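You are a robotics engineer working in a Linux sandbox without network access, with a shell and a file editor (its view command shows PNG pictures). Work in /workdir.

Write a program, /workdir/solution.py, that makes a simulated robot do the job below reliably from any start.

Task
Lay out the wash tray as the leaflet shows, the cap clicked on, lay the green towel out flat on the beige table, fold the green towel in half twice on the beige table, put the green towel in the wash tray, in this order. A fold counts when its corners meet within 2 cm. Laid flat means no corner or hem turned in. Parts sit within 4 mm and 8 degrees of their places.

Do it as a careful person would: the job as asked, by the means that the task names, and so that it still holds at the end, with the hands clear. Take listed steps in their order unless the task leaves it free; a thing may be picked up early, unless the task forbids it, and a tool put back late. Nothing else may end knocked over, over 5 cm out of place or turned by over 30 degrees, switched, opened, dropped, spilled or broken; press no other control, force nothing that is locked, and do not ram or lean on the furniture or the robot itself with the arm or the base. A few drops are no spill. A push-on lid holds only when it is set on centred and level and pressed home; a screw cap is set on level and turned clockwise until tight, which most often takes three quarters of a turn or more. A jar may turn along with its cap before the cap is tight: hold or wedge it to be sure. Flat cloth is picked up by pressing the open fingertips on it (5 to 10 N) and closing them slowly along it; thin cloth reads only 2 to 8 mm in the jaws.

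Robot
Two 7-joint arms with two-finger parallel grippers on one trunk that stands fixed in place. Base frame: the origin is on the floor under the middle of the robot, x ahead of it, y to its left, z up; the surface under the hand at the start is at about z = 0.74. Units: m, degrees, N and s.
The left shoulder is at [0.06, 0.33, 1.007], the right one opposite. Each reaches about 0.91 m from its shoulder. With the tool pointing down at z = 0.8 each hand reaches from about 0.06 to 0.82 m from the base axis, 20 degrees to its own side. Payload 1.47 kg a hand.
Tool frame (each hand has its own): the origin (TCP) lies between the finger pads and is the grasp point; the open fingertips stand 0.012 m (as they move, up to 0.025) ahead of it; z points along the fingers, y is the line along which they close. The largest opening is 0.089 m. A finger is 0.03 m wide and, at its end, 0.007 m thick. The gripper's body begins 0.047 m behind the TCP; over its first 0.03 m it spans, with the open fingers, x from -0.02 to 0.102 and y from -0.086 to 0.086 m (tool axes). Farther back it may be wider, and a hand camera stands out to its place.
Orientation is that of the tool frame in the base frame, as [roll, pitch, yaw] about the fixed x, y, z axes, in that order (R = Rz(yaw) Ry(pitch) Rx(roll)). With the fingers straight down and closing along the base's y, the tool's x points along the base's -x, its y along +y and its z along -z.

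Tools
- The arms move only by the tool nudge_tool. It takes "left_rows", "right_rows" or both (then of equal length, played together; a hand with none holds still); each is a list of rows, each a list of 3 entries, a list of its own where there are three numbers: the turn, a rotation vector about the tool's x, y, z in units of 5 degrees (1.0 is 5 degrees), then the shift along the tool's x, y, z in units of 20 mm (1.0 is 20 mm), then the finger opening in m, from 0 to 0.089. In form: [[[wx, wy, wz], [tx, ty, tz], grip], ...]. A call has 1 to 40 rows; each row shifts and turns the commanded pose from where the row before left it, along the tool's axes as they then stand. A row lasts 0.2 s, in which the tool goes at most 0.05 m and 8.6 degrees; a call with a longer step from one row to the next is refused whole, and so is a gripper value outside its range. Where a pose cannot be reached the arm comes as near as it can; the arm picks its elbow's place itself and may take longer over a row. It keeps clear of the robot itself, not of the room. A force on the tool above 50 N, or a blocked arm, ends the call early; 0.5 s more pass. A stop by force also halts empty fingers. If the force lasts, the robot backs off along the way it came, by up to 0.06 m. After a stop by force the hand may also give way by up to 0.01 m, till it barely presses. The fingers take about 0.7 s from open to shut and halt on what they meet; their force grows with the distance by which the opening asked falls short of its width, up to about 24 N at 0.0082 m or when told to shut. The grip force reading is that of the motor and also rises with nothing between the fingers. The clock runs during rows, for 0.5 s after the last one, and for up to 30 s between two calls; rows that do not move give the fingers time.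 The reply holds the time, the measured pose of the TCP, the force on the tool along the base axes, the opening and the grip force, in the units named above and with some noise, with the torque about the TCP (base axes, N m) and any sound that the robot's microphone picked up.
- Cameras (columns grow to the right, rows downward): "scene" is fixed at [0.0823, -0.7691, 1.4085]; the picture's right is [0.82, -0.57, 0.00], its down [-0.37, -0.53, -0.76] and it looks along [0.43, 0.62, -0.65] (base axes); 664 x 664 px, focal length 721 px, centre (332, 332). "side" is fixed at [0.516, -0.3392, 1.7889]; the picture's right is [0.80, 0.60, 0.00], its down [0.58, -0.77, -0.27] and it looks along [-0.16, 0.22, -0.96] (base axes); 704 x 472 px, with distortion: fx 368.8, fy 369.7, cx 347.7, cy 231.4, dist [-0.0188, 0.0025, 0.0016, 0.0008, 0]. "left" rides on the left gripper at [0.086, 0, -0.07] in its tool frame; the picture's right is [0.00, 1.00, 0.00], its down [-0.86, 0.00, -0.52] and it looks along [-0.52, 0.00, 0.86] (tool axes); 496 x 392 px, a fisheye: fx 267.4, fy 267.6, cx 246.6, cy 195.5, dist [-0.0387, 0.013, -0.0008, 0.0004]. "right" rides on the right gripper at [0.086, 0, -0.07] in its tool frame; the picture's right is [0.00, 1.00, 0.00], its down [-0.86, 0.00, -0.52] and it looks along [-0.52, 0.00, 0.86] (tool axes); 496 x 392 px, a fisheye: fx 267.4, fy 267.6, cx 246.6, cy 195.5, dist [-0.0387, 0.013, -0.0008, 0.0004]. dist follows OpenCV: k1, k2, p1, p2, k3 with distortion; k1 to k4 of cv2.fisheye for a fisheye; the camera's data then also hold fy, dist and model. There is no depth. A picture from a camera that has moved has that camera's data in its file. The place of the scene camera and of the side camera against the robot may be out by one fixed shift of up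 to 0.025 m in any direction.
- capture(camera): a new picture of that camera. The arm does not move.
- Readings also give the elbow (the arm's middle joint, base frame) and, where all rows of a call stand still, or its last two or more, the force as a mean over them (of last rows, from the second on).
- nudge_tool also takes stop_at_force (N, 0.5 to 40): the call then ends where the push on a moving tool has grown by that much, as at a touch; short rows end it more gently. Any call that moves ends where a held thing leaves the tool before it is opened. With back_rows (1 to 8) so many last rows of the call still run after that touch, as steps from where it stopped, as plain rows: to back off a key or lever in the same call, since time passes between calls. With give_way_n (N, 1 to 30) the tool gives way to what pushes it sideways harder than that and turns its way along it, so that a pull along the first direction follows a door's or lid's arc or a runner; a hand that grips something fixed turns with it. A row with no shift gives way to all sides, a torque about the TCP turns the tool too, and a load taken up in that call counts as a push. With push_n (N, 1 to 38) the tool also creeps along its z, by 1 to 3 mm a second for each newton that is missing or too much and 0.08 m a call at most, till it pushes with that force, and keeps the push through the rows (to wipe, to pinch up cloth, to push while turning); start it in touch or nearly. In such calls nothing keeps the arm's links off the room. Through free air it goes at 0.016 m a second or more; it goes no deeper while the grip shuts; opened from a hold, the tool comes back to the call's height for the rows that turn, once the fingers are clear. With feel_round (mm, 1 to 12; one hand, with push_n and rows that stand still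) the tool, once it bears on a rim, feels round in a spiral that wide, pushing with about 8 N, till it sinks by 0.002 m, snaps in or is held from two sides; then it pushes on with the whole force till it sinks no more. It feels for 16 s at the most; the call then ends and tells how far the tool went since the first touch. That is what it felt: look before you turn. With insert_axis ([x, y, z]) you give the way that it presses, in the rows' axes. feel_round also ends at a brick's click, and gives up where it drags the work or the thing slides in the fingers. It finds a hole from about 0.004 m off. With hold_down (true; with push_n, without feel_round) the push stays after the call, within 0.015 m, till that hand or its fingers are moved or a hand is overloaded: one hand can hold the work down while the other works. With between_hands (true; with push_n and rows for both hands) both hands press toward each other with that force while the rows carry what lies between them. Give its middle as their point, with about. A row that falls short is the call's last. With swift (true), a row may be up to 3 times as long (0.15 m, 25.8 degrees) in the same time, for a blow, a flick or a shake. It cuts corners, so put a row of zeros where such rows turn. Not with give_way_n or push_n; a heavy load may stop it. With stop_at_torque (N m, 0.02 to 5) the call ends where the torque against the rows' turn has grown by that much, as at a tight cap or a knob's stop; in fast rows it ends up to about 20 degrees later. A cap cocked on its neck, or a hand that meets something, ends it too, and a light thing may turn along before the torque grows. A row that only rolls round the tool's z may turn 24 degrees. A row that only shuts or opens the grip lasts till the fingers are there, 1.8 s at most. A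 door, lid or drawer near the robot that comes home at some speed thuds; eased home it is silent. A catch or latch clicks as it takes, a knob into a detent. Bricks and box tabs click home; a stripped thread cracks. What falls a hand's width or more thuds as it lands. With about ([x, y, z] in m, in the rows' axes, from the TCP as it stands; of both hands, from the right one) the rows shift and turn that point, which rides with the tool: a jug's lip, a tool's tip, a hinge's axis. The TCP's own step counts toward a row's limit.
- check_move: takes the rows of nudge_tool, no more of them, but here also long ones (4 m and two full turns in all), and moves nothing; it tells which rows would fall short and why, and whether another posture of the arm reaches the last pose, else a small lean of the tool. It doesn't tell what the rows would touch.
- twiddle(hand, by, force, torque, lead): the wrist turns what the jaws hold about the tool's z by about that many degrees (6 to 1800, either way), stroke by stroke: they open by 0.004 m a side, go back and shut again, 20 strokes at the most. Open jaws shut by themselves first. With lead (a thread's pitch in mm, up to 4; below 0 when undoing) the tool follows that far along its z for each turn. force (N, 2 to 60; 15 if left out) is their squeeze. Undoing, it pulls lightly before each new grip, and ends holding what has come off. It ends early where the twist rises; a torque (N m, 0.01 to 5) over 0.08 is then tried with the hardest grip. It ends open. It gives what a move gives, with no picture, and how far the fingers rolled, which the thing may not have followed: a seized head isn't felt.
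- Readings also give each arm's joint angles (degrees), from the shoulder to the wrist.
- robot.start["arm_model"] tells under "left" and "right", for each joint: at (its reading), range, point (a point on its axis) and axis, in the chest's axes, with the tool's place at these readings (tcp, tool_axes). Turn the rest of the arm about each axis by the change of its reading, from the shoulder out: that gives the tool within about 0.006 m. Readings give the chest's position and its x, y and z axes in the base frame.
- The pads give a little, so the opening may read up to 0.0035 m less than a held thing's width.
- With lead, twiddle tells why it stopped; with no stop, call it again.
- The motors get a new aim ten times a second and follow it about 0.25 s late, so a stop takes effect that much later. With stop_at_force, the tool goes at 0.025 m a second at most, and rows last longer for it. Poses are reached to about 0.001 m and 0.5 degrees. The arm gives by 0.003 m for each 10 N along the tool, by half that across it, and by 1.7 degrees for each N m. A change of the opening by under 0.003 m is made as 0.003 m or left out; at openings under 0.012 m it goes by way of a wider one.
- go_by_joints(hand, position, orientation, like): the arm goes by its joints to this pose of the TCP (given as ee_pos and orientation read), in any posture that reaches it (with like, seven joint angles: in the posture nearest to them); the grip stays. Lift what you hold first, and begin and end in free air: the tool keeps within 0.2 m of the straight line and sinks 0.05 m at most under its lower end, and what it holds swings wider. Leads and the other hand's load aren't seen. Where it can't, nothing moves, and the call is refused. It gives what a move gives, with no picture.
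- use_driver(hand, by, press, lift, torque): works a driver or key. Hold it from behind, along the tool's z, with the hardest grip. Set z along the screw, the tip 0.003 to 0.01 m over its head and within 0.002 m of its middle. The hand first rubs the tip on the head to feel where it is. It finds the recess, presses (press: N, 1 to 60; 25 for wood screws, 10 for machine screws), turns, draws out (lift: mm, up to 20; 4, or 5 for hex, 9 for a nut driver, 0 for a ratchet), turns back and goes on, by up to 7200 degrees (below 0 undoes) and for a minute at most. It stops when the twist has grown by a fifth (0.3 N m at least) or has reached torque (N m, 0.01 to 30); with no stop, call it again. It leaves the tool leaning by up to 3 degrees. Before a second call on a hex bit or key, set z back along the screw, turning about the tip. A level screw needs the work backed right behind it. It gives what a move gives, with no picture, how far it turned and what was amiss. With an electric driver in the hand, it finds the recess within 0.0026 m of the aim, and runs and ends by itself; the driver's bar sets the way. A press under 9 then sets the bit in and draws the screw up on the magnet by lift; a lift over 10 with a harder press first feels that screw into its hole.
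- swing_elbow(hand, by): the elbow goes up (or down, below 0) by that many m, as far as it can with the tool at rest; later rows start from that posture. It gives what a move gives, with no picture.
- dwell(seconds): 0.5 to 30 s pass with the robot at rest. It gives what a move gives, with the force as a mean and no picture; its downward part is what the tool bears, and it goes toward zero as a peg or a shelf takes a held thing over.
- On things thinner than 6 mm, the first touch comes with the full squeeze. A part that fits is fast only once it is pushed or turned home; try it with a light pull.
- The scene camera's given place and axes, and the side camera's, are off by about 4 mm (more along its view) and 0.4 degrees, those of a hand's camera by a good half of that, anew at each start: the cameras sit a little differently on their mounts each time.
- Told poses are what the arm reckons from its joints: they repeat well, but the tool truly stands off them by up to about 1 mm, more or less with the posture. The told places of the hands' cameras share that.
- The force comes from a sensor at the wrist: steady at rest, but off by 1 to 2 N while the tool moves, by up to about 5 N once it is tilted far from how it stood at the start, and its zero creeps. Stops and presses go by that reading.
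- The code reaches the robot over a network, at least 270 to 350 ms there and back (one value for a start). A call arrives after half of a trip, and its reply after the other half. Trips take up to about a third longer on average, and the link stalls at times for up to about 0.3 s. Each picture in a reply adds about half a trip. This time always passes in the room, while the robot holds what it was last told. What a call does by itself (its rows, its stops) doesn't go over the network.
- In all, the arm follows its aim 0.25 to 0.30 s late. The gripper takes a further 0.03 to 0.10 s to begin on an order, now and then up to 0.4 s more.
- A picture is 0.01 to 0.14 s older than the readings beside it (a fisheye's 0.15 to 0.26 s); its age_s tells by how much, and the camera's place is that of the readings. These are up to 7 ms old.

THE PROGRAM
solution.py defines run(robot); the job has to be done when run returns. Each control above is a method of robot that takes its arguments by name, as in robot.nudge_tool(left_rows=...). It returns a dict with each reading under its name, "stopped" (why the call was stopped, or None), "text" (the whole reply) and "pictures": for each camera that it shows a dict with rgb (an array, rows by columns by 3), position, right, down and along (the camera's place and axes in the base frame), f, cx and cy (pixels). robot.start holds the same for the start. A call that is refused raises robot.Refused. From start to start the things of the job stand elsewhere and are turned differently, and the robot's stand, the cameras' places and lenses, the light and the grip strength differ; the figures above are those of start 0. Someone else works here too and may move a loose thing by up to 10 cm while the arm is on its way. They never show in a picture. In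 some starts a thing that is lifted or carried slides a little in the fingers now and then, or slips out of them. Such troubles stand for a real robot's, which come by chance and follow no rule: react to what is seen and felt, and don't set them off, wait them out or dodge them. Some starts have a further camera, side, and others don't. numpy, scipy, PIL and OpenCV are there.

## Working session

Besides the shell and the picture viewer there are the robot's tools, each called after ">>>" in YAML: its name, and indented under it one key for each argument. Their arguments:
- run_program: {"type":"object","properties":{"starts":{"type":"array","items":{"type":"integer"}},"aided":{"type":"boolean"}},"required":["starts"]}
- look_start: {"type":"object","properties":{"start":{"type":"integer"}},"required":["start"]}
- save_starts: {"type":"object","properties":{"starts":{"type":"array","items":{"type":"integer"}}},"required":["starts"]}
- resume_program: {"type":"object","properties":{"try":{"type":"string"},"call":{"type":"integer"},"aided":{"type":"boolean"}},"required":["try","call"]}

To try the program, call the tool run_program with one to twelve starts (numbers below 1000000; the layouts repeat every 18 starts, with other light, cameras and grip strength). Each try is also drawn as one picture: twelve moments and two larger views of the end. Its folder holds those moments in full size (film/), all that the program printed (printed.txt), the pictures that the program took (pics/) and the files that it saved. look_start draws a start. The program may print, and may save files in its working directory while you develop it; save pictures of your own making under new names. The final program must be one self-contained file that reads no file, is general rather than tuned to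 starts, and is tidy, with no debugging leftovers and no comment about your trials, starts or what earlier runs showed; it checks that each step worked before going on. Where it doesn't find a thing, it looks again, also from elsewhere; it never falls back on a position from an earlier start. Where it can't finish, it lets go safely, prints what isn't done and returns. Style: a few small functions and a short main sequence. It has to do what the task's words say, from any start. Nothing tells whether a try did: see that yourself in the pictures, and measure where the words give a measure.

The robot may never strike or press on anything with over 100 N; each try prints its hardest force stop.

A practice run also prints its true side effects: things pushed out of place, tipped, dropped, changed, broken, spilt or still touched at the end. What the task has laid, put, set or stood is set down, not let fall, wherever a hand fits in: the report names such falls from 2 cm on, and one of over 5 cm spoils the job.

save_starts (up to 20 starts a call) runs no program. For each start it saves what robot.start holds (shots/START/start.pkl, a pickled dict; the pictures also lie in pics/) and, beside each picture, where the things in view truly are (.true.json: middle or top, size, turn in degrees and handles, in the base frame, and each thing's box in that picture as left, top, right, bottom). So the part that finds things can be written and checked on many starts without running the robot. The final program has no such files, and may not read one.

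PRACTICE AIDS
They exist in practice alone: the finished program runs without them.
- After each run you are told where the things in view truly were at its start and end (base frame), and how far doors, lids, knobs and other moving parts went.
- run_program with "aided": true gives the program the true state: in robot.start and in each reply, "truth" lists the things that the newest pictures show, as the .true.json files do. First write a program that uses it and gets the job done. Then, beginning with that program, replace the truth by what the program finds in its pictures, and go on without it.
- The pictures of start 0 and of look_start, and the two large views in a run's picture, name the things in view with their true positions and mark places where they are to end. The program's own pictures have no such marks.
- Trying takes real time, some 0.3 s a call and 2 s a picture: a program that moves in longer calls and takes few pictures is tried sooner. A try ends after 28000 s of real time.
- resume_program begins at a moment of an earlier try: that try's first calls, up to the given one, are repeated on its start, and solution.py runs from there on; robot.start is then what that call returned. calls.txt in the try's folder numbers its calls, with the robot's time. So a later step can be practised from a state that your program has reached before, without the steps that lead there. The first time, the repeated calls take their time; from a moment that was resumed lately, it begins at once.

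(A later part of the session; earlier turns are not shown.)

```bash
cd /workdir; sed -n 900,1400p solution.py
```

```text
        return min(abs(wrap(bearing(other.place - self.place) - bearing(side))) for side in self.sides)


class Outline:
    """The towel's outline in a view, laid onto the table round the origin."""

    def __init__(self, view, origin, height=0.004):
        self.grid = np.moveaxis(np.mgrid[-0.26:0.32:CELL, -0.2:0.68:CELL], 0, -1) + origin
        pixels = view.pixels(np.dstack([self.grid, np.full(self.grid.shape[:2], TABLE + height)]))
        green, white = (np.uint8(sample(view.mask(name), pixels) > 0.5) for name in ("green", "white"))
        green = cv2.morphologyEx(green, cv2.MORPH_OPEN, np.ones((3, 3)))
        self.stripe = white & cv2.dilate(green, np.ones((17, 17)))
        mask = cv2.morphologyEx(green | self.stripe, cv2.MORPH_CLOSE, np.ones((5, 5)))
        contours = cv2.findContours(mask, cv2.RETR_EXTERNAL, cv2.CHAIN_APPROX_NONE)[0]
        contour = max(contours, key=cv2.contourArea, default=np.zeros((1, 1, 2), np.int32))
        self.mask = cv2.drawContours(np.zeros_like(mask), [contour], 0, 1, -1)
        self.area, self.tips = self.mask.sum() * CELL ** 2, []
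        if self.area > 0.003:
            self.centre = self.grid[self.mask > 0].mean(0)
            self.shade = sample(view.tint[..., 2], pixels)
            self.find_tips(self.grid[contour[:, 0, 1], contour[:, 0, 0]])

    def find_tips(self, points):
        points = ndimage.gaussian_filter1d(points, 1.0, axis=0, mode="wrap")
        run = np.r_[0, np.cumsum(np.linalg.norm(np.diff(points, axis=0), axis=1))]
        self.ring = ring = np.stack([np.interp(np.arange(0, run[-1], CELL), run, c) for c in points.T], 1)
        before, after = ring - np.roll(ring, 14, 0), np.roll(ring, -14, 0) - ring
        bend = wrap(bearing(after.T) - bearing(before.T))
        bend *= np.sign(bend.sum())
        peaks = np.flatnonzero((bend > 40) & (bend == ndimage.maximum_filter1d(bend, 31, mode="wrap")))
        self.tips = [Tip(ring, index) for index in peaks]

    def creases(self):
        """How strongly light and shade vary on the cloth; a flat towel is even."""
        plain = cv2.erode(self.mask & ~cv2.dilate(self.stripe, np.ones((5, 5))), np.ones((5, 5))).astype(np.float32)
        fine, coarse = (cv2.GaussianBlur(self.shade * plain, (0, 0), size) / (cv2.GaussianBlur(plain, (0, 0), size) + 1e-6) for size in (1.5, 8))
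        return np.abs(fine - coarse) * plain

    def turned_in(self, corner):
        """Whether a hem shows well inside the outline near a corner."""
        near = (ndimage.distance_transform_edt(self.mask) * CELL > 0.02) & (np.linalg.norm(self.grid - corner, axis=2) < 0.08)
        return np.any(self.creases()[near] > 0.125)

    def stripe_slant(self):
        """1 if the stripe runs from near right to far left, -1 if the other way."""
        points = self.grid[(self.stripe & self.mask) > 0]
        return -1 if len(points) > 30 and np.cov(points.T)[0, 1] < 0 else 1

    def long_edges(self):
        """Pairs of tips that look like the ends of a long edge lying on top, where the stripe ends midway, each with its doubt."""
        pairs, stripe = [], self.grid[(self.stripe & self.mask) > 0]
        for a, b in itertools.combinations(self.tips, 2):
            length = np.linalg.norm(a.place - b.place)
            doubts = sorted(abs(p.angle - 90) / 20 + p.aim(q) / 12 + p.blunt / 0.01 for p, q in ((a, b), (b, a)))
            aside = 0.0
            if len(stripe) > 30:
                offsets = stripe - (a.place + b.place) / 2
                over = np.percentile(offsets @ heading(bearing(a.place - b.place) + 90), [2, 98])
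                aside = max(np.linalg.norm(offsets, axis=1).min(), min(-over[0], over[1]) - 0.01)
            depth = np.abs((self.ring - a.place) @ heading(bearing(a.place - b.place) + 90)).max()
            likely = aside < 0.045 and depth > 0.21 or self.area < 0.65 * SHORT * LONG and depth > 0.19 and length < 0.405
            if 0.32 < length < 0.425 and doubts[0] < 3.5 and max(a.angle, b.angle) < 120 and likely:
                pairs.append((abs(length - LONG) / 0.04 + doubts[0] + 0.3 * doubts[1] + min(aside / 0.02, 4), a, b))
        return sorted(pairs, key=lambda pair: pair[0])

    def diagonals(self):
        """Pairs of tips that lie as far apart as only opposite corners do."""
        return [(0.0, a, b) for a, b in itertools.combinations(self.tips, 2)
                if np.linalg.norm(a.end - b.end) > 0.39 and self.area < 0.72 * SHORT * LONG and max(a.angle, b.angle) < 100]

    def corners(self, folds):
        """The corner places {hand: [near, far]} if the outline is that of the towel folded so often, across the robot."""
        if len(self.tips) < 4:
            return None
        skew = wrap(cv2.minAreaRect(self.ring.astype(np.float32))[2], 90)
        tips = [max(self.tips, key=lambda tip: tip.place @ heading(skew + way)) for way in (135, 45, -135, -45)]
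        places = np.array([tip.place for tip in tips]).reshape(2, 2, 2)
        sizes = [np.linalg.norm(np.diff(places, axis=axis), axis=2).ravel() for axis in (1, 0)] + [self.area / SHORT / LONG]
        sized = all(np.all((low < size) & (size < high)) for size, (low, high) in zip(sizes, SIZES[folds]))
        if folds:
            neat = folds > 2 or not any(map(self.turned_in, places[:, 0]))
        else:
            neat = all(tip.blunt < 0.009 and 62 < tip.angle < 108 for tip in tips) and self.creases().max() < 0.1
        return dict(zip(SIDE, places)) if sized and neat and abs(skew) < 20 else None


# ---------------------------------------------------------------- handling the towel

PLY = 0.0065
WIDEST = 0.372
# for so many layers: how much cloth a pinch takes in, and the least thickness of a sound one
PINCHES = {1: (0.046, 0.0036), 2: (0.047, 0.0059), 4: (0.076, 0.0135)}
# ways to keep clear of things beside a corner: how far in to pinch, and how far to lean the wrist inward
DODGES = ((0, 0), (0.005, 0), (0.005, 5), (0.008, 9), (0.02, 0), (0.02, 9), (0.03, 0))
# a fold's path: the share of the way, and the height as a share of half the way
ARC = ((0.03, 0.3), (0.17, 0.68), (0.35, 0.9), (0.5, 0.97), (0.65, 0.8), (0.8, 0.5), (0.92, 0.22), (1, 0))
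# letting one or two layers go, so that the rear finger rolls their pleat out forward: the shift, the rise and the opening
WIPES = {1: ((0.028, 0.002, 0.06), (0.042, 0.008, 0.06), (0.062, 0.016, 0.06)), 2: ((0.016, 0, 0.04), (0.026, 0.008, 0.04), (0.04, 0.018, 0.036))}


def across(tip, first, keep=np.zeros(2)):
    """Ways to pinch across a tip: a cost, the yaw and ever wider pinches. The finger toward keep stays put."""
    sizes = ((0.02, 0.04), (0.029, 0.052), (0.038, 0.068), (0.052, 0.068), (0.065, 0.068))[first:]
    for deeper, skew, flip in itertools.product(range(4), (0, 35, -35), (0, 180)):
        yaw = tip.out + skew + flip
        shift = 0.012 * heading(yaw + 90) * np.sign(heading(yaw + 90) @ keep)
        yield 36 * deeper + abs(skew), yaw, [(tip.inside(depth), down(yaw), gap, shift) for depth, gap in sizes[deeper:deeper + 3]]


def along(hand, edge, out, layers, inward=np.zeros(2), margin=0.005):
    """Ways to pinch along a hem: the outer finger, held lower, sweeps all layers against the inner one."""
    gaps = np.minimum(PINCHES[layers][0] + margin + np.array([0, 0.014]), OPEN)
    yaws = sorted(bearing(out) + np.array([90, -90]), key=lambda yaw: -heading(yaw) @ [-1, SIDE[hand]])
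    for (inset, lean), yaw in itertools.product(DODGES, yaws):
        axes = turn([-inward[1], inward[0], 0], lean) @ down(yaw, -3 * layers, bearing(out))
        spot = edge + inset * inward + margin * out - 0.025 * axes[:2, 2]
        yield 1500 * inset + lean, yaw, [(spot - out * gap / 2, axes, gap, out * (0.003 - gap / 2)) for gap in gaps]


def abreast(middle, line, width, height, yaws):
    """Waypoint with the hands a width apart on a line, the left one leaning clear of its neighbours; the yaws count from that line."""
    outward = turn([0, -1, 0], np.clip(140 * (middle[0] - 0.56), 0, 22))
    return {hand: (at(middle + SIDE[hand] * width / 2 * heading(line), height), outward @ down(yaw + line, 13 * (hand == "left"), line), None)
            for hand, yaw in yaws.items()}


def close_to(tip, places, reach):
    return any(np.linalg.norm(tip.end - place) < reach for place in places)


def poses_of(hand, waypoints):
    return [point[hand][:2] for point in waypoints]


class Towel:
    """Spreads the towel on the free strip of table to the left of the tray."""

    def __init__(self, bench, things):
        self.bench, self.origin, self.pinched, self.tree = bench, bench.tray[:2], {}, None
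        self.last, self.tails, self.missed, self.lower = [], [], [], {}
        self.near, self.middle = max(self.origin[0] - 0.135, 0.29), self.origin[1] + 0.375
        x, y = (bench.clutter[:, :2] - self.origin).T
        border = np.mgrid[-0.19:0.21:0.006, 0.616:0.617, 0:0.061:0.006].reshape(3, -1).T + at(self.origin, 0)
        self.things = np.vstack([bench.clutter[(x > 0.21) | (y > 0.606)], border, things])

    def see(self, hand="right", y=0.0, height=0.34):
        """The towel's outline as a hand sees it from over the strip; the tray's place is checked on the way."""
        bench = self.bench
        bench.travel(hand, at([self.near + 0.07, self.middle + y], height), down(180, 17, 0), OPEN)
        view = bench.look(hand)
        tray, agreement = fit(TRAY, bench.tray, [view])
        if hand == "right" and agreement > 0.4 and np.linalg.norm(tray[:2] - bench.tray[:2]) > 0.005:
            bench.tray = tray
        rim = [bench.in_tray(*point, DECK) for step in np.arange(-0.15, 0.151, 0.004)
               for point in ((step, -0.142), (step, 0.144), (-0.15, step), (0.062, step))]
        self.tree = cKDTree(np.vstack([self.things, rim]))
        return Outline(view, self.origin)

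    def overlook(self):
        """The towel's outline, seen from over the strip or else from further to the right or left."""
        self.bench.park("left")
        for y in (0.0, -0.2, -0.35, 0.1):
            outline = self.see(y=y)
            if outline.tips and outline.centre[1] > self.middle + y - 0.2:
                return outline
        raise Failed("the towel was not found")

    def clear_way(self, hand, poses, gap):
        """The room that a hand has along some poses, or -1 if the arm cannot follow them."""
        roll = None
        for place, axes in poses:
            joints = self.bench.model[hand].solve(place, axes, margin=5.0)
            if joints is None or roll is not None and abs(joints[6] - roll) > 130:
                return -1.0
            roll = joints[6]
        return room(self.tree, poses, gap)

    def choose(self, hand, ways, path):
        """The cheapest of some ways to pinch after which the hand can follow path(yaw, spot, axes), or None."""
        best = None
        for cost, yaw, pinches in ways:
            if best and best[0] <= cost:
                break
            spot, axes, gap, shift = pinches[0]
            free = self.clear_way(hand, [(at(spot, 0.03), axes)] + path(yaw, spot + shift, axes), gap)
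            cost += 8000 * max(0.012 - free, 0)
            if free > 0 and (best is None or cost < best[0]):
                best = cost, yaw, pinches
        return best

    def holds(self, hands):
        return all(self.bench.gap(hand) > 0.0015 and self.bench.grip[hand] < 0.001 for hand in hands)

    def pinch(self, hand, pinches, thickness=0.0):
        """Presses the open fingertips on the cloth and closes them along it, till they hold it; True if at least that thick."""
        bench = self.bench
        for spot, axes, gap, shift in pinches:
            if not bench.travel(hand, at(spot, 0.06), axes, gap):
                break
            bench.move(hand, at(spot, 0.015), stop_at_force=5)
            if bench.place(hand)[2] > TABLE + 0.043 and 0.1 < bench.from_tray(spot)[1] < 0.19:
                continue
            bench.move(hand, bench.place(hand) + np.r_[0.85 * shift, 0], grip=0.009, least=int(gap / 0.007), push_n=7)
            bench.follow([{hand: (bench.place(hand) + np.r_[0.15 * shift, 0.002], None, 0.004)}, {hand: (None, None, 0.0)}])
            if self.holds([hand]) and bench.now[hand + "_grasp_force"] < 12:
                for grip in (bench.gap(hand) + 0.006, 0.0):
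                    bench.move(hand, grip=grip)
            self.pinched[hand] = gap, np.r_[shift, 0] @ axes[:, 1]
            if self.holds([hand]):
                return bench.gap(hand) > thickness
        return False

    def release(self, hands):
        """Opens the hands the way they closed, which draws the pleats out again, and lifts them."""
        bench = self.bench
        ends = {hand: bench.place(hand) - self.pinched[hand][1] * bench.axes(hand)[:, 1] * [1, 1, 0] for hand in hands}
        self.last = [end[:2] for end in ends.values()]
        bench.follow([{hand: (end, None, self.pinched[hand][0]) for hand, end in ends.items()}], least=6)
        bench.follow([{hand: (at(end, height), None, None) for hand, end in ends.items()} for height in (0.09, 0.27)], speed=0.22)

    def put_down(self):
        """Lays down whatever a hand still holds and lets go."""
        bench = self.bench
        holding = [hand for hand in SIDE if self.holds([hand])]
        for hand in set(SIDE) - set(holding):
            if bench.grip[hand] < 0.02:
                bench.move(hand, grip=0.04)
        if len(holding) == 1:
            hand = holding[0]
            bench.park(OTHER[hand])
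            height = bench.place(hand)[2] - TABLE
            goal = [self.near + 0.12, self.middle + SIDE[hand] * 0.13] if height > 0.06 else bench.place(hand)
            bench.follow([{hand: (at(goal, level), None, None)} for level in (height, min(height, 0.05))])
        elif holding:
            bench.follow([{hand: (at(bench.place(hand), 0.05), None, None) for hand in holding}])
        if holding:
            self.release(holding)

    def lift_path(self, ends, way, yaws):
        """Waypoints that lift both hands from their ends and square them up over where the lay begins."""
        middle, between = (ends["left"] + ends["right"])[:2] / 2, (ends["left"] - ends["right"])[:2]
        top, line, width = np.array([self.near + 0.135 - 0.11 * way, self.middle]), bearing(between), np.linalg.norm(between)
        return [abreast(middle + share * (top - middle), line + share * wrap(90 - line), width, height, yaws)
                for share, height in ((0, 0.13), (0.33, 0.23), (0.67, 0.29), (1, 0.32))]

    def lay_path(self, way, width, yaws, swing=0.0):
        """Waypoints that brush the hanging towel onto the table and draw it out, away from the robot if way is 1."""
        y, hang = self.middle + np.clip(0.5 * (width - 0.356), 0, 0.007), 0.66 if width > 0.385 else 1.0
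        path = []
        for left, rise, wider in ((0.26 + swing, 0.273, 0.07), (0.22 + 0.8 * swing, 0.243, 0.07), (0.14 + 0.35 * swing, 0.178, 0.04),
                                  (0.08, 0.093, 0.01), (0.025, 0.023, 0), (0, 0, 0)):
            span = min(width, WIDEST + wider)
            aside = max((span - WIDEST) / 2, (way < 0) * min(0.085 * left, 0.012), 0)
            middle = np.array([self.near + 0.135 + way * (0.095 - left), y - aside])
            path.append(abreast(middle, 90, span, 0.032 + hang * rise, yaws))
        return path

    def stretch(self):
        """Draws the hands apart till the cloth between them is taut; gives their distance."""
        bench = self.bench
        for _ in range(3):
            middle = (bench.place("left") + bench.place("right")) / 2
            bench.follow([{hand: (middle + [0, SIDE[hand] * 0.23, 0], None, None) for hand in SIDE}], speed=0.025, stop_at_force=2.5)
            bench.now = bench.robot.dwell(seconds=0.5)
            width = np.linalg.norm(bench.place("left") - bench.place("right"))
            if (bench.force("right") - bench.force("left"))[1] > 2 or width > 0.45:
                break
        return width

    def lay(self, way, yaws):
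        """Lifts the towel by both hands, pulls it taut and draws it out on the table."""
        bench = self.bench
        if bench.follow(self.lift_path({hand: bench.place(hand) for hand in SIDE}, way, yaws), speed=0.16) and self.holds(SIDE):
            width = self.stretch() - 0.005
            for slack, swing in itertools.product(np.arange(0, 0.17, 0.01), (0.06, 0.04, 0.02, 0)):
                path = self.lay_path(way, width - slack, yaws, swing)
                if all(self.clear_way(hand, poses_of(hand, path), 0.04) > 0.002 for hand in SIDE):
                    if self.holds(SIDE) and bench.follow(path[:1], speed=0.1) and bench.follow(path[1:], speed=0.18):
                        self.release(list(SIDE))
                    break

    def edge_ways(self, hand, tip, other, out):
        """Ways to take a tip at the end of an edge: along the hem if it is a square corner, else across it."""
        inward = unit(other.place - tip.place)
        if not (60 < tip.angle < 115 and tip.aim(other) < 25 and tip.blunt < 0.012):
            return across(tip, int(tip.angle > 60), inward)
        hem, side = sorted(tip.sides, key=lambda side: -side @ inward)
        return along(hand, tip.place + hem * (0.02 + 0.035 * max(side @ inward, 0)), out, 1, hem, 0.0)

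    def lay_by(self, outline, pair):
        """Lays the towel out by two tips, keeping its face up; False if the hands cannot do that."""
        plans = []
        for tips in (dict(zip(SIDE, pair)), dict(zip(SIDE, pair[::-1]))):
            ends = {hand: tip.end for hand, tip in tips.items()}
            line = bearing(ends["left"] - ends["right"])
            way = np.sign((outline.centre - ends["left"]) @ heading(line + 90))
            if abs(wrap(90 - line)) < 100:
                grips = {hand: self.choose(hand, self.edge_ways(hand, tips[hand], tips[OTHER[hand]], way * heading(line - 90)),
                                           lambda yaw, *_: poses_of(hand, self.lift_path(ends, way, {hand: yaw - line})[1::2]
                                                                + self.lay_path(way, 0.36, {hand: yaw - line}))) for hand in SIDE}
                if all(grips.values()):
                    plans.append((grips["left"][0] + grips["right"][0] + abs(wrap(90 - line)), way, line, grips))
        if not plans:
            return False
        _, way, line, grips = min(plans, key=lambda plan: plan[0])
        if all(self.pinch(hand, grips[hand][2]) for hand in ("right", "left")):
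            self.lay(way, {hand: grips[hand][1] - line for hand in SIDE})
        return True

    def trail_path(self, hand, tip, yaw):
        """Poses that lift a pinched tip till the towel hangs free, and trail it out toward the hand's own side."""
        side, x = SIDE[hand], self.near + 0.04
        spin = wrap(side * 90 - tip.out)
        start, end = np.array([x, self.middle - side * 0.155]), np.array([x, self.middle + side * 0.185])
        return [(at(place, height), down(yaw + share * spin, lean, -side * 90)) for place, height, share, lean in (
            (tip.end, 0.15, 0, 0), (0.7 * tip.end + 0.3 * start, 0.27, 0.33, 0), (0.4 * tip.end + 0.6 * start, 0.36, 0.67, 20),
            (start, 0.44, 1, 38), (start, 0.52, 1, 48), ((start + end) / 2, 0.35, 1, 24), (end, 0.2, 1, 0))]

    def trail(self, outline):
        """Trails the towel out by its likeliest corner; gives the hand that holds it and that hand's yaw, or None."""
        def whole_path(yaw, *_):
            laid = {hand: yaw + wrap(SIDE[hand] * 90 - tip.out) - 90}
            return self.trail_path(hand, tip, yaw) + poses_of(hand, self.lay_path(1, WIDEST, laid) + self.lay_path(-1, WIDEST, laid))

        for tip in sorted(outline.tips, key=self.doubt):
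            for hand in ("right", "left") if self.was_tail(tip) else SIDE:
                grip = self.choose(hand, across(tip, int(tip.angle > 80)), whole_path)
                if grip:
                    self.bench.park(OTHER[hand])
                    path = [{hand: (*pose, None)} for pose in self.trail_path(hand, tip, grip[1])]
                    held = self.pinch(hand, grip[2]) and self.bench.follow(path, speed=0.16) and self.holds([hand])
                    self.missed = [] if held else self.missed + [tip.end]
                    return held and (hand, grip[1] + wrap(SIDE[hand] * 90 - tip.out))
        raise Failed("the towel is out of reach")

    def open_out(self, hand, yaw):
        """Takes the tail of the trailed towel too, if it has come to its full length, and lays it out between the two hands."""
        other = OTHER[hand]
        outline = self.see(other, SIDE[other] * 0.15, 0.25)
        if outline.tips:
            tail = min(outline.tips, key=lambda tip: SIDE[hand] * tip.end[1])
            self.tails.append(tail.end)
            if np.linalg.norm(tail.end - self.bench.place(hand)[:2]) > 0.335 - 0.018 * len(self.tails):
                spin, way = np.clip(wrap(SIDE[other] * 90 - tail.out), -45, 45), outline.stripe_slant()
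                take = self.choose(other, across(tail, int(tail.angle > 60)),
                                   lambda yaw, *_: poses_of(other, self.lay_path(way, WIDEST, {other: yaw + spin - 90})))
                if take and self.pinch(other, take[2]):
                    self.tails = []
                    self.lay(way, {hand: yaw - 90, other: take[1] + spin - 90})

    def was_held(self, tip):
        return close_to(tip, self.last, 0.07)

    def was_tail(self, tip):
        return close_to(tip, self.tails[-1:], 0.04)

    def doubt(self, tip):
        """How poor a choice a tip is to trail the towel by."""
        return tip.angle + 80 * self.was_held(tip) - 80 * self.was_tail(tip) + 300 * close_to(tip, self.missed[-2:], 0.025)

    def flat_corners(self, outline):
        """The corners if the towel lies flat and well inside the strip."""
        corners = outline.corners(0)
        if corners:
            x, y = self.bench.from_tray(np.vstack(list(corners.values())))
            return corners if x.min() > -0.18 and 0.17 < y.min() and y.max() < 0.595 else None

    def spread(self, outline, force=False):
        """Works the towel till it lies flat, at least once if forced; gives its corners."""
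        best, stalls = (0.6 * SHORT * LONG, 1) if force else (0.0, 0)
        for _ in range(40):
            if not force and self.flat_corners(outline):
                return self.flat_corners(outline)
            force, stalls, best = False, (stalls + 1) * (outline.area < best + 0.003), max(best, outline.area)
            pairs = sorted(outline.long_edges(), key=lambda pair: pair[0] + 2 * (stalls > 0) * all(map(self.was_held, pair[1:])))
            pairs = (pairs if stalls < 4 else []) + (outline.diagonals() if stalls < 2 else [])
            if not any(self.lay_by(outline, pair[1:]) for pair in pairs):
                best, held = 0.0, self.trail(outline)
                if held:
                    self.open_out(*held)
            self.put_down()
            outline = self.overlook()
        raise Failed("the towel is not laid out flat")

    def fold_path(self, edge, target, layers, yaw, start, axes):
        """Poses that carry a pinch near an edge up over the crease and down to its mirror image near the target."""
        out = unit(edge - target)
        depth = (edge - start) @ out
        aside = np.clip(edge - start - depth * out, -0.02, 0.02) * (layers == 1)
        end = start + target - edge + out * (2 * depth + 0.003 * layers - 0.0015) + 0.2 * aside
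        return [(at(start + share * (end - start), 0.025 + PLY * (2 * layers + 1) * share + rise * np.linalg.norm(end - start) / 2),
                 axes if share < 0.1 else down(yaw)) for share, rise in ARC]

    def drift(self, hand, corner):
        """How far a corner has been pulled since it was seen, as that hand's camera shows it."""
        shifts = [tip.place - corner for tip in Outline(self.bench.look(hand), self.origin).tips]
        return min((shift for shift in shifts if np.linalg.norm(shift) < 0.03), key=np.linalg.norm, default=np.zeros(2))

    def fold(self, jobs, layers, watched=()):
        """Takes each hand's point of a hem over to its point of the opposite hem, following the watched corners there."""
        bench, out = self.bench, unit(sum(edge - target for edge, target in jobs.values()))
        middle = np.mean([edge for edge, _ in jobs.values()], 0)
        grips = {hand: self.choose(hand, along(hand, edge, out, layers, unit(middle - edge)),
                                   lambda *grip: self.fold_path(edge, target, layers, *grip)) for hand, (edge, target) in jobs.items()}
        if not all(grips.values()) or not all(self.pinch(hand, grips[hand][2], PINCHES[layers][1]) for hand in jobs):
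            self.put_down()
            return
        starts = {hand: (grips[hand][1], (bench.place(hand) + 0.025 * bench.axes(hand)[:, 2])[:2], bench.axes(hand)) for hand in jobs}
        paths = {hand: self.fold_path(*jobs[hand], layers, *starts[hand]) for hand in jobs}
        bench.follow([{hand: (*paths[hand][k], None) for hand in jobs} for k in range(4)], speed=0.1)
        for hand, corner in watched:
            edge, target = jobs[hand]
            self.lower[hand] = corner + self.drift(hand, corner)
            paths[hand] = self.fold_path(edge, target + self.lower[hand] - corner, layers, *starts[hand])
        bench.follow([{hand: (*paths[hand][k], None) for hand in jobs} for k in range(4, len(ARC))], speed=0.1)
        for shift, rise, gap in WIPES[layers]:
            bench.follow([{hand: (path[-1][0] + np.r_[-shift * out, rise], None, gap) for hand, path in paths.items()}], speed=0.06, least=2)
        bench.follow([{hand: (bench.place(hand) + 0.16 * UP, None, None) for hand in jobs}])

    def fold_lengthwise(self, corners):
        """Folds the far hem onto the near one, a little to the left: the second fold pushes this layer out at the right."""
        left = unit(np.sum(corners["left"] - corners["right"], 0))
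        self.fold({hand: (corners[hand][1] + inset * left, corners[hand][0] + inset * left + aim)
                   for hand, inset, aim in (("right", 0.023, [0, 0.012]), ("left", -0.022, [-0.004, 0.003]))},
                  1, [(hand, corners[hand][0]) for hand in SIDE])

    def hems_meet(self, corners):
        """Whether the once folded towel ends about where the corners of its lower layer were last seen."""
        return all(np.linalg.norm(corners[hand][0] - lower) < 0.027 for hand, lower in self.lower.items())

    def fold_crosswise(self, corners):
        """Folds the right end onto the left one."""
        self.bench.park("right")
        self.fold({"left": tuple([0.55, 0.45] @ corners[hand] for hand in ("right", "left"))}, 2)

    def stow(self, corners):
        """Takes the folded towel by its crease, draws it over the rim into the bay, and squares its layers against the wall behind."""
        bench, crease = self.bench, corners["right"].mean(0)
        out = unit(crease - corners["left"].mean(0))
        spin = wrap(bench.tray[3] - 90 - bearing(out))

        def path(yaw, *_):
            way = ((np.clip(bench.from_tray(crease)[1] - 0.11, 0.09, 0.27), 0.13), (0.08, 0.13), (0.02, 0.08), (-0.022, 0.046), (0.009, 0.047))
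            return [(at(crease - 0.06 * out, 0.06), down(yaw))] + [(bench.in_tray(-0.048, y, height), down(yaw + spin)) for y, height in way]

        grip = self.choose("right", along("right", crease, out, 4), path)
        if grip and self.pinch("right", grip[2], PINCHES[4][1]):
            bench.follow([{"right": (*pose, None)} for pose in path(grip[1])], speed=0.11)
        self.put_down()

    def in_bay(self):
        """Whether the towel lies in the tray's bay, folded twice."""
        bench = self.bench
        bench.travel("right", bench.in_tray(-0.09, 0.05, 0.27), down(180, 17, 0), OPEN)
        outline = Outline(bench.look("right"), self.origin, 0.02)
        if not outline.corners(3):
            return False
        x, y = bench.from_tray(outline.ring)
        return np.abs(x + 0.044).max() < 0.105 and np.abs(y).max() < 0.15

    def advance(self, step, corners, folds):
        """Repeats a step while the towel stays as it was; gives its corners once it shows one more fold, else None."""
        for _ in range(3):
            step(corners)
            outline = self.overlook()
            if outline.corners(folds + 1):
                return outline.corners(folds + 1)
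            corners = outline.corners(folds)
            if not corners:
                return None

    def finish(self):
        """Spreads, folds and stows the towel, beginning anew where a step has gone wrong."""
        for attempt in range(5):
            corners = self.spread(self.overlook(), force=attempt > 0)
            corners = self.advance(self.fold_lengthwise, corners, 0)
            corners = corners and self.hems_meet(corners) and self.advance(self.fold_crosswise, corners, 1)
            for _ in range(3):
                if corners and self.bench.from_tray(corners["right"])[1].min() > 0.2:
                    self.stow(corners)
                    if self.in_bay():
                        return
                    corners = self.overlook().corners(2)
        raise Failed("the towel is not folded twice and in the tray")


# ---------------------------------------------------------------- the job

def run(robot):
    bench, undone = Bench(robot), "the wash tray and the towel"
    try:
        bench.measure_tray()
        layout = Layout(bench)
        for part in layout.parts:
            layout.put(part)
        undone = "the towel"
        Towel(bench, layout.solids()).finish()
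    except (Failed, robot.Refused) as reason:
        print(f"Not done: {undone} ({reason}).")
    bench.retire()
```

```bash
cd /workdir; ls runs/040_start131/pics | tail -50; tail -110 runs/040_start131/calls.txt | cut -c1-150; cat t31.py
```

```text
213_right.json
213_right.png
215_right.json
215_right.png
221_right.json
221_right.png
223_right.json
223_right.png
233_right.json
233_right.png
246_right.json
246_right.png
255_right.json
255_right.png
267_left.json
267_left.png
285_right.json
285_right.png
308_right.json
308_right.png
325_left.json
325_left.png
326_right.json
326_right.png
338_right.json
338_right.png
340_right.json
340_right.png
352_right.json
352_right.png
360_right.json
360_right.png
372_left.json
372_left.png
391_right.json
391_right.png
417_right.json
417_right.png
441_right.json
441_right.png
456_left.json
456_left.png
457_right.json
457_right.png
468_right.json
468_right.png
485_right.json
485_right.png
498_right.json
498_right.png
334 788.0 s nudge_tool
335 792.4 s nudge_tool
336 794.6 s nudge_tool
337 797.4 s go_by_joints
338 800.6 s go_by_joints
339 801.7 s nudge_tool
340 802.0 s capture
341 804.9 s go_by_joints
342 807.0 s nudge_tool
343 809.6 s nudge_tool
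344 811.5 s nudge_tool
345 817.9 s nudge_tool
346 819.1 s nudge_tool
347 825.0 s nudge_tool
348 827.1 s go_by_joints
349 828.9 s nudge_tool
350 831.6 s nudge_tool
351 833.6 s nudge_tool
352 840.0 s nudge_tool
353 841.3 s nudge_tool
354 842.9 s nudge_tool
355 846.6 s nudge_tool
356 848.4 s nudge_tool
357 849.8 s dwell
358 851.9 s nudge_tool
359 856.4 s nudge_tool
360 858.4 s nudge_tool
361 861.5 s nudge_tool
362 864.2 s go_by_joints
363 867.7 s go_by_joints
364 869.4 s nudge_tool
365 869.7 s capture
366 873.2 s go_by_joints
367 875.3 s nudge_tool
368 878.0 s nudge_tool
369 880.1 s nudge_tool
370 886.4 s nudge_tool
371 888.4 s nudge_tool
372 890.0 s nudge_tool
373 892.6 s go_by_joints
374 894.5 s nudge_tool
375 897.1 s nudge_tool
376 899.1 s nudge_tool
377 900.9 s nudge_tool
378 905.6 s nudge_tool
379 907.3 s nudge_tool
380 908.6 s dwell
381 910.8 s nudge_tool
382 914.5 s nudge_tool
383 916.5 s nudge_tool
384 918.9 s nudge_tool
385 921.6 s go_by_joints
386 924.9 s go_by_joints
387 926.5 s nudge_tool
388 926.8 s capture
389 930.7 s go_by_joints
390 933.3 s nudge_tool
391 936.1 s nudge_tool
392 938.3 s nudge_tool
393 944.9 s nudge_tool
394 947.2 s nudge_tool
395 948.8 s nudge_tool
396 951.4 s go_by_joints
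397 953.4 s nudge_tool
398 956.0 s nudge_tool
399 958.3 s nudge_tool
400 960.1 s nudge_tool
401 963.1 s nudge_tool
402 963.5 s capture
403 964.1 s capture
404 966.9 s nudge_tool
405 968.4 s nudge_tool
406 969.8 s nudge_tool
407 971.0 s nudge_tool
408 972.6 s nudge_tool
409 973.9 s nudge_tool
410 976.4 s go_by_joints
411 977.7 s nudge_tool
412 980.8 s go_by_joints
413 982.4 s nudge_tool
414 982.8 s capture
415 988.5 s go_by_joints
416 993.8 s go_by_joints
417 995.8 s nudge_tool
418 998.4 s nudge_tool
419 1000.7 s nudge_tool
420 1002.0 s nudge_tool
421 1005.7 s nudge_tool
422 1009.2 s nudge_tool
423 1010.9 s nudge_tool
424 1012.3 s nudge_tool
425 1013.5 s nudge_tool
426 1015.3 s nudge_tool
427 1016.3 s nudge_tool
428 1020.7 s go_by_joints
429 1026.1 s go_by_joints
430 1026.5 s capture
431 1028.4 s go_by_joints
432 1030.5 s nudge_tool
433 1033.3 s nudge_tool
434 1036.4 s nudge_tool
435 1037.6 s nudge_tool
436 1044.3 s nudge_tool
437 1045.5 s nudge_tool
438 1047.6 s nudge_tool
439 1050.0 s nudge_tool
440 1051.4 s go_by_joints
441 1053.0 s nudge_tool
442 1053.3 s capture
443 1058.4 s go_by_joints
import pickle,sys,numpy as np,cv2
items=[a.split(':') for a in sys.argv[1:]]
ims=[]
for r,n in items:
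    p=pickle.load(open(f'runs/{r}/cap{int(n):03d}.pkl','rb'))['pictures']
    im=list(p.values())[0]['rgb'][...,::-1].copy()
    cv2.putText(im,r+':'+n,(5,15),0,.5,(0,0,255),1); ims.append(im)
while len(ims)%4: ims.append(ims[0]*0)
cv2.imwrite('v/a.png',np.vstack([np.hstack(ims[i:i+4]) for i in range(0,len(ims),4)]))
```

```bash
cd /workdir; cat > tile.py <<'E'
import sys,glob,numpy as np,cv2
r=sys.argv[1]; n=int(sys.argv[2])
fs=sorted(glob.glob(f'runs/{r}/pics/*.png'),key=lambda f:int(f.split('/')[-1].split('_')[0]))[-n:]
ims=[]
for f in fs:
    im=cv2.imread(f); im=cv2.convertScaleAbs(im,alpha=1.4); cv2.putText(im,f.split('/')[-1],(5,15),0,.5,(0,0,255),1); ims.append(im)
while len(ims)%3: ims.append(ims[0]*0)
cv2.imwrite('v/a.png',np.vstack([np.hstack(ims[i:i+3]) for i in range(0,len(ims),3)]))
E
python3 tile.py 040_start131 6
```

```text
(no output)
```

View /workdir/v/a.png

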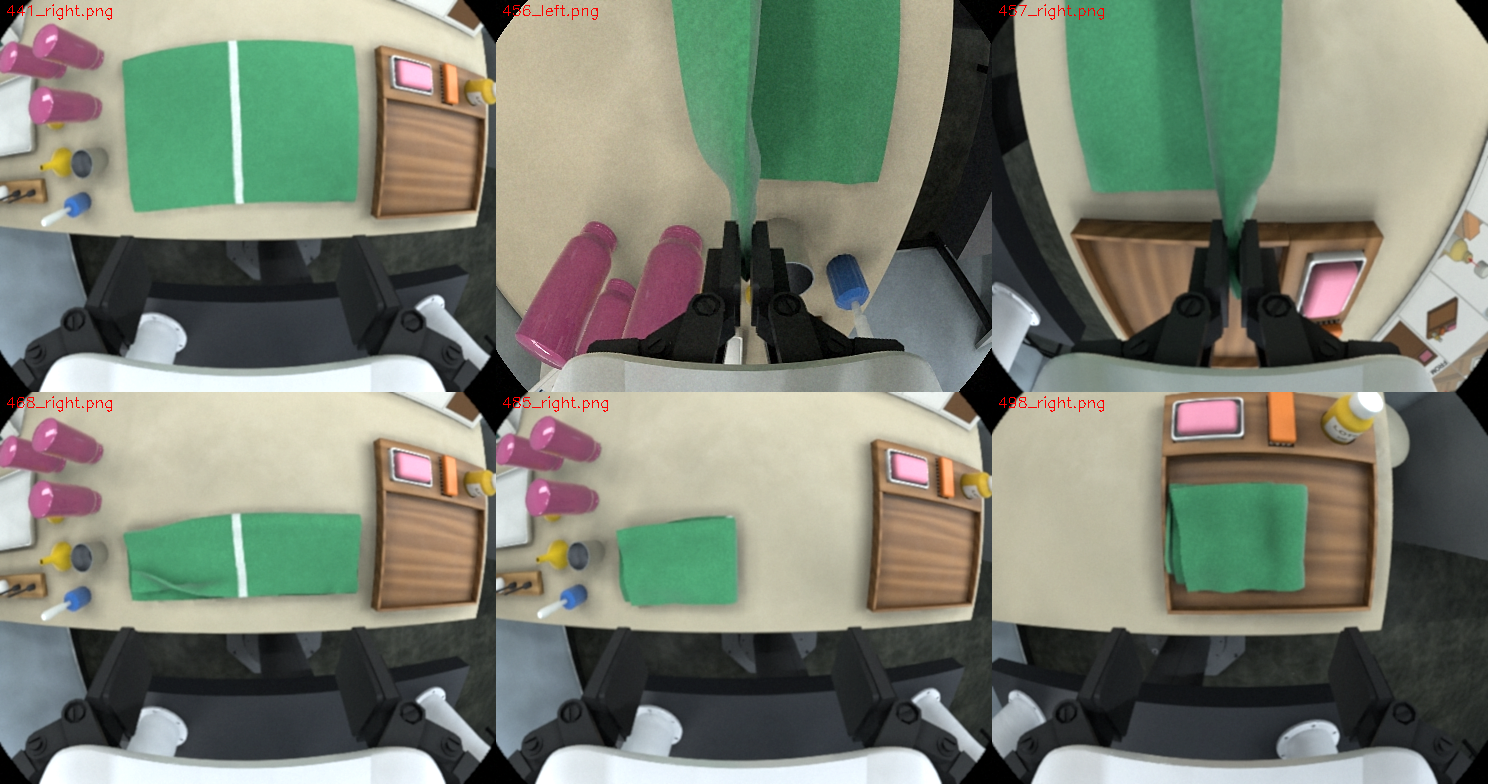

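```bash
cd /workdir; cat t36.py; echo ----; cat t33.py; echo ----; cat runs/040_start131/pics/468_right.json; ls src; cat final.py mk.sh mkx.sh eh.py | head -120
```

```text
import pickle
from multiprocessing import Pool
exec(open('lib.py').read())
note=lambda *a:None
def one(a):
    run,cap,mode,P,origin,mount,drift=a
    o=Outline(vw(run,cap,mount),origin); C=o.corners(mode)
    if not C: return (mode,run,cap,-1,[0,0])
    cr=o.creases(); dist=ndimage.distance_transform_edt(o.mask)*CELL
    if mode==1:
        idx=np.argsort(P[:,1]); e=max(np.linalg.norm(P[idx[0]]-P[idx[1]]),np.linalg.norm(P[idx[2]]-P[idx[3]]))
    else: e=np.linalg.norm(P[:,None]-P,axis=2).max()
    return mode,run,cap,int(e),[round(float(cr[dist>d].max()),2) for d in (0.02,0.026)]
if __name__=='__main__':
    R=Pool(6).map(one,pickle.load(open('folds.pkl','rb')))
    for mode in (1,2):
        Q=[r for r in R if r[0]==mode]; print(mode,len(Q),'rejected',[r[1:3] for r in Q if r[3]<0])
        for r in sorted(Q,key=lambda r:-r[4][0])[:10]: print(*r)
        print('worst'); 
        for r in sorted(Q,key=lambda r:-r[3])[:10]: print(*r)
----
import sys,re,glob,ast,pickle
from multiprocessing import Pool
exec(open('lib.py').read())
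note=lambda *a:None
def one(run):
    try: L=open(f'runs/{run}/log.txt').read().split('\n')
    except: return []
    tl=[l for l in L if re.match(r'tray \[.*\] \[',l)]
    if not tl: return []
    nums=[np.array(x.split(),float) for x in re.findall(r'\[([^\]]*)\]',tl[0])]; mount=nums[1]/1000
    out=[]; mode=None; cap=None; drift={}
    for l in L:
        m=re.match(r'  #(\d+) capture right',l)
        if m: cap=int(m[1])
        if l.startswith("fold {'right'") and 'None' not in l: mode=1; drift={}
        if l.startswith("fold {'left'") and 'None' not in l: mode=2
        if l.startswith('drift'):
            a=re.findall(r'\[([^\[\]]*)\]',l)
            if len(a)>1:
                c,s=np.array(a[0].split(),float),np.array(a[1].split(','),float); drift[l.split()[1]]=c+(s if np.linalg.norm(s)<.03 else 0)
        m=re.match(r'RESULT see real \d+ (\[\[.*?\]\]) z (\[.*?\])',l)
        if m and mode:
            P=np.array(ast.literal_eval(m[1]))
            try: v=vw(run,cap,mount); v.truth['green towel']
            except Exception: mode=None; continue
            T=np.array(v.truth['green towel']['own_corners'])[:,:2]; origin=(T-P/1000).mean(0)
            out.append((run,cap,mode,P,origin,mount,dict(drift))); mode=None
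    return out
if __name__=='__main__':
    runs=[d.split('/')[-1] for d in sorted(glob.glob('runs/0*')) if d[5:8]>='021']
    res=sum(Pool(6).map(one,runs),[]); pickle.dump(res,open('folds.pkl','wb')); print(len(res))
----
{"position": [0.4919, 0.1353, 1.1723], "right": [-0.0052, -1.0, 0.0029], "down": [-0.971, 0.0058, 0.2392], "along": [-0.2392, -0.0015, -0.971], "f": 267.4, "cx": 246.6, "cy": 195.5, "fy": 267.6, "dist": [-0.0387, 0.013, -0.0008, 0.0004], "model": "fisheye", "age_s": 0.182}cam.py
dev.py
head.py
main.py
motion.py
outline.py
parts.py
room.py
shapes.py
towel.py
towel_old.py
"""Builds the final solution.py from src/, without the development aids."""
import re, subprocess
text = ''.join(open(f'/workdir/src/{f}.py').read() for f in 'head motion cam shapes room parts outline towel main'.split())
text = '\n'.join(l for l in text.split('\n') if not re.match(r'\s*(note|tell|report)\(', l))
while 'TUNE.get(' in text:
    a = text.index('TUNE.get('); i = a + 9; depth = 0; comma = None
    while depth or text[i] != ')':
        depth += (text[i] in '([{') - (text[i] in ')]}')
        if text[i] == ',' and not depth and comma is None: comma = i
        i += 1
    text = text[:a] + text[comma + 1:i].strip() + text[i + 1:]
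text = re.sub(r'\n{4,}', '\n\n\n', text).rstrip() + '\n'
open('/workdir/solution.py', 'w').write(text)
compile(text, 'solution.py', 'exec'); print(len(text.split('\n')), 'lines')
#!/bin/bash
cd /workdir; ./build.sh src/{head,motion,cam,shapes,room,parts,outline,towel,main,dev}.py keys.py tw.py ${1:-ef.py}
#!/bin/bash
cd /workdir; ./build.sh src/{head,motion,cam,shapes,room,parts,outline,towel,main,dev}.py tw.py state.py ${1:-eh.py}


def run(robot):
    import traceback
    try:
        b = resume(robot).bench; b.survey(); b.leaflet = find_leaflet(b.views, b.tray)
        L = Layout(b)
        for part in L.parts[:3]: part.pose = L.goal(part); L.placed.append(part)
        L.take_stock(L.parts)
        L.put(L.parts[3])
    except Exception: print(traceback.format_exc())
    print('END real %d' % (time.time() - _T0))
```

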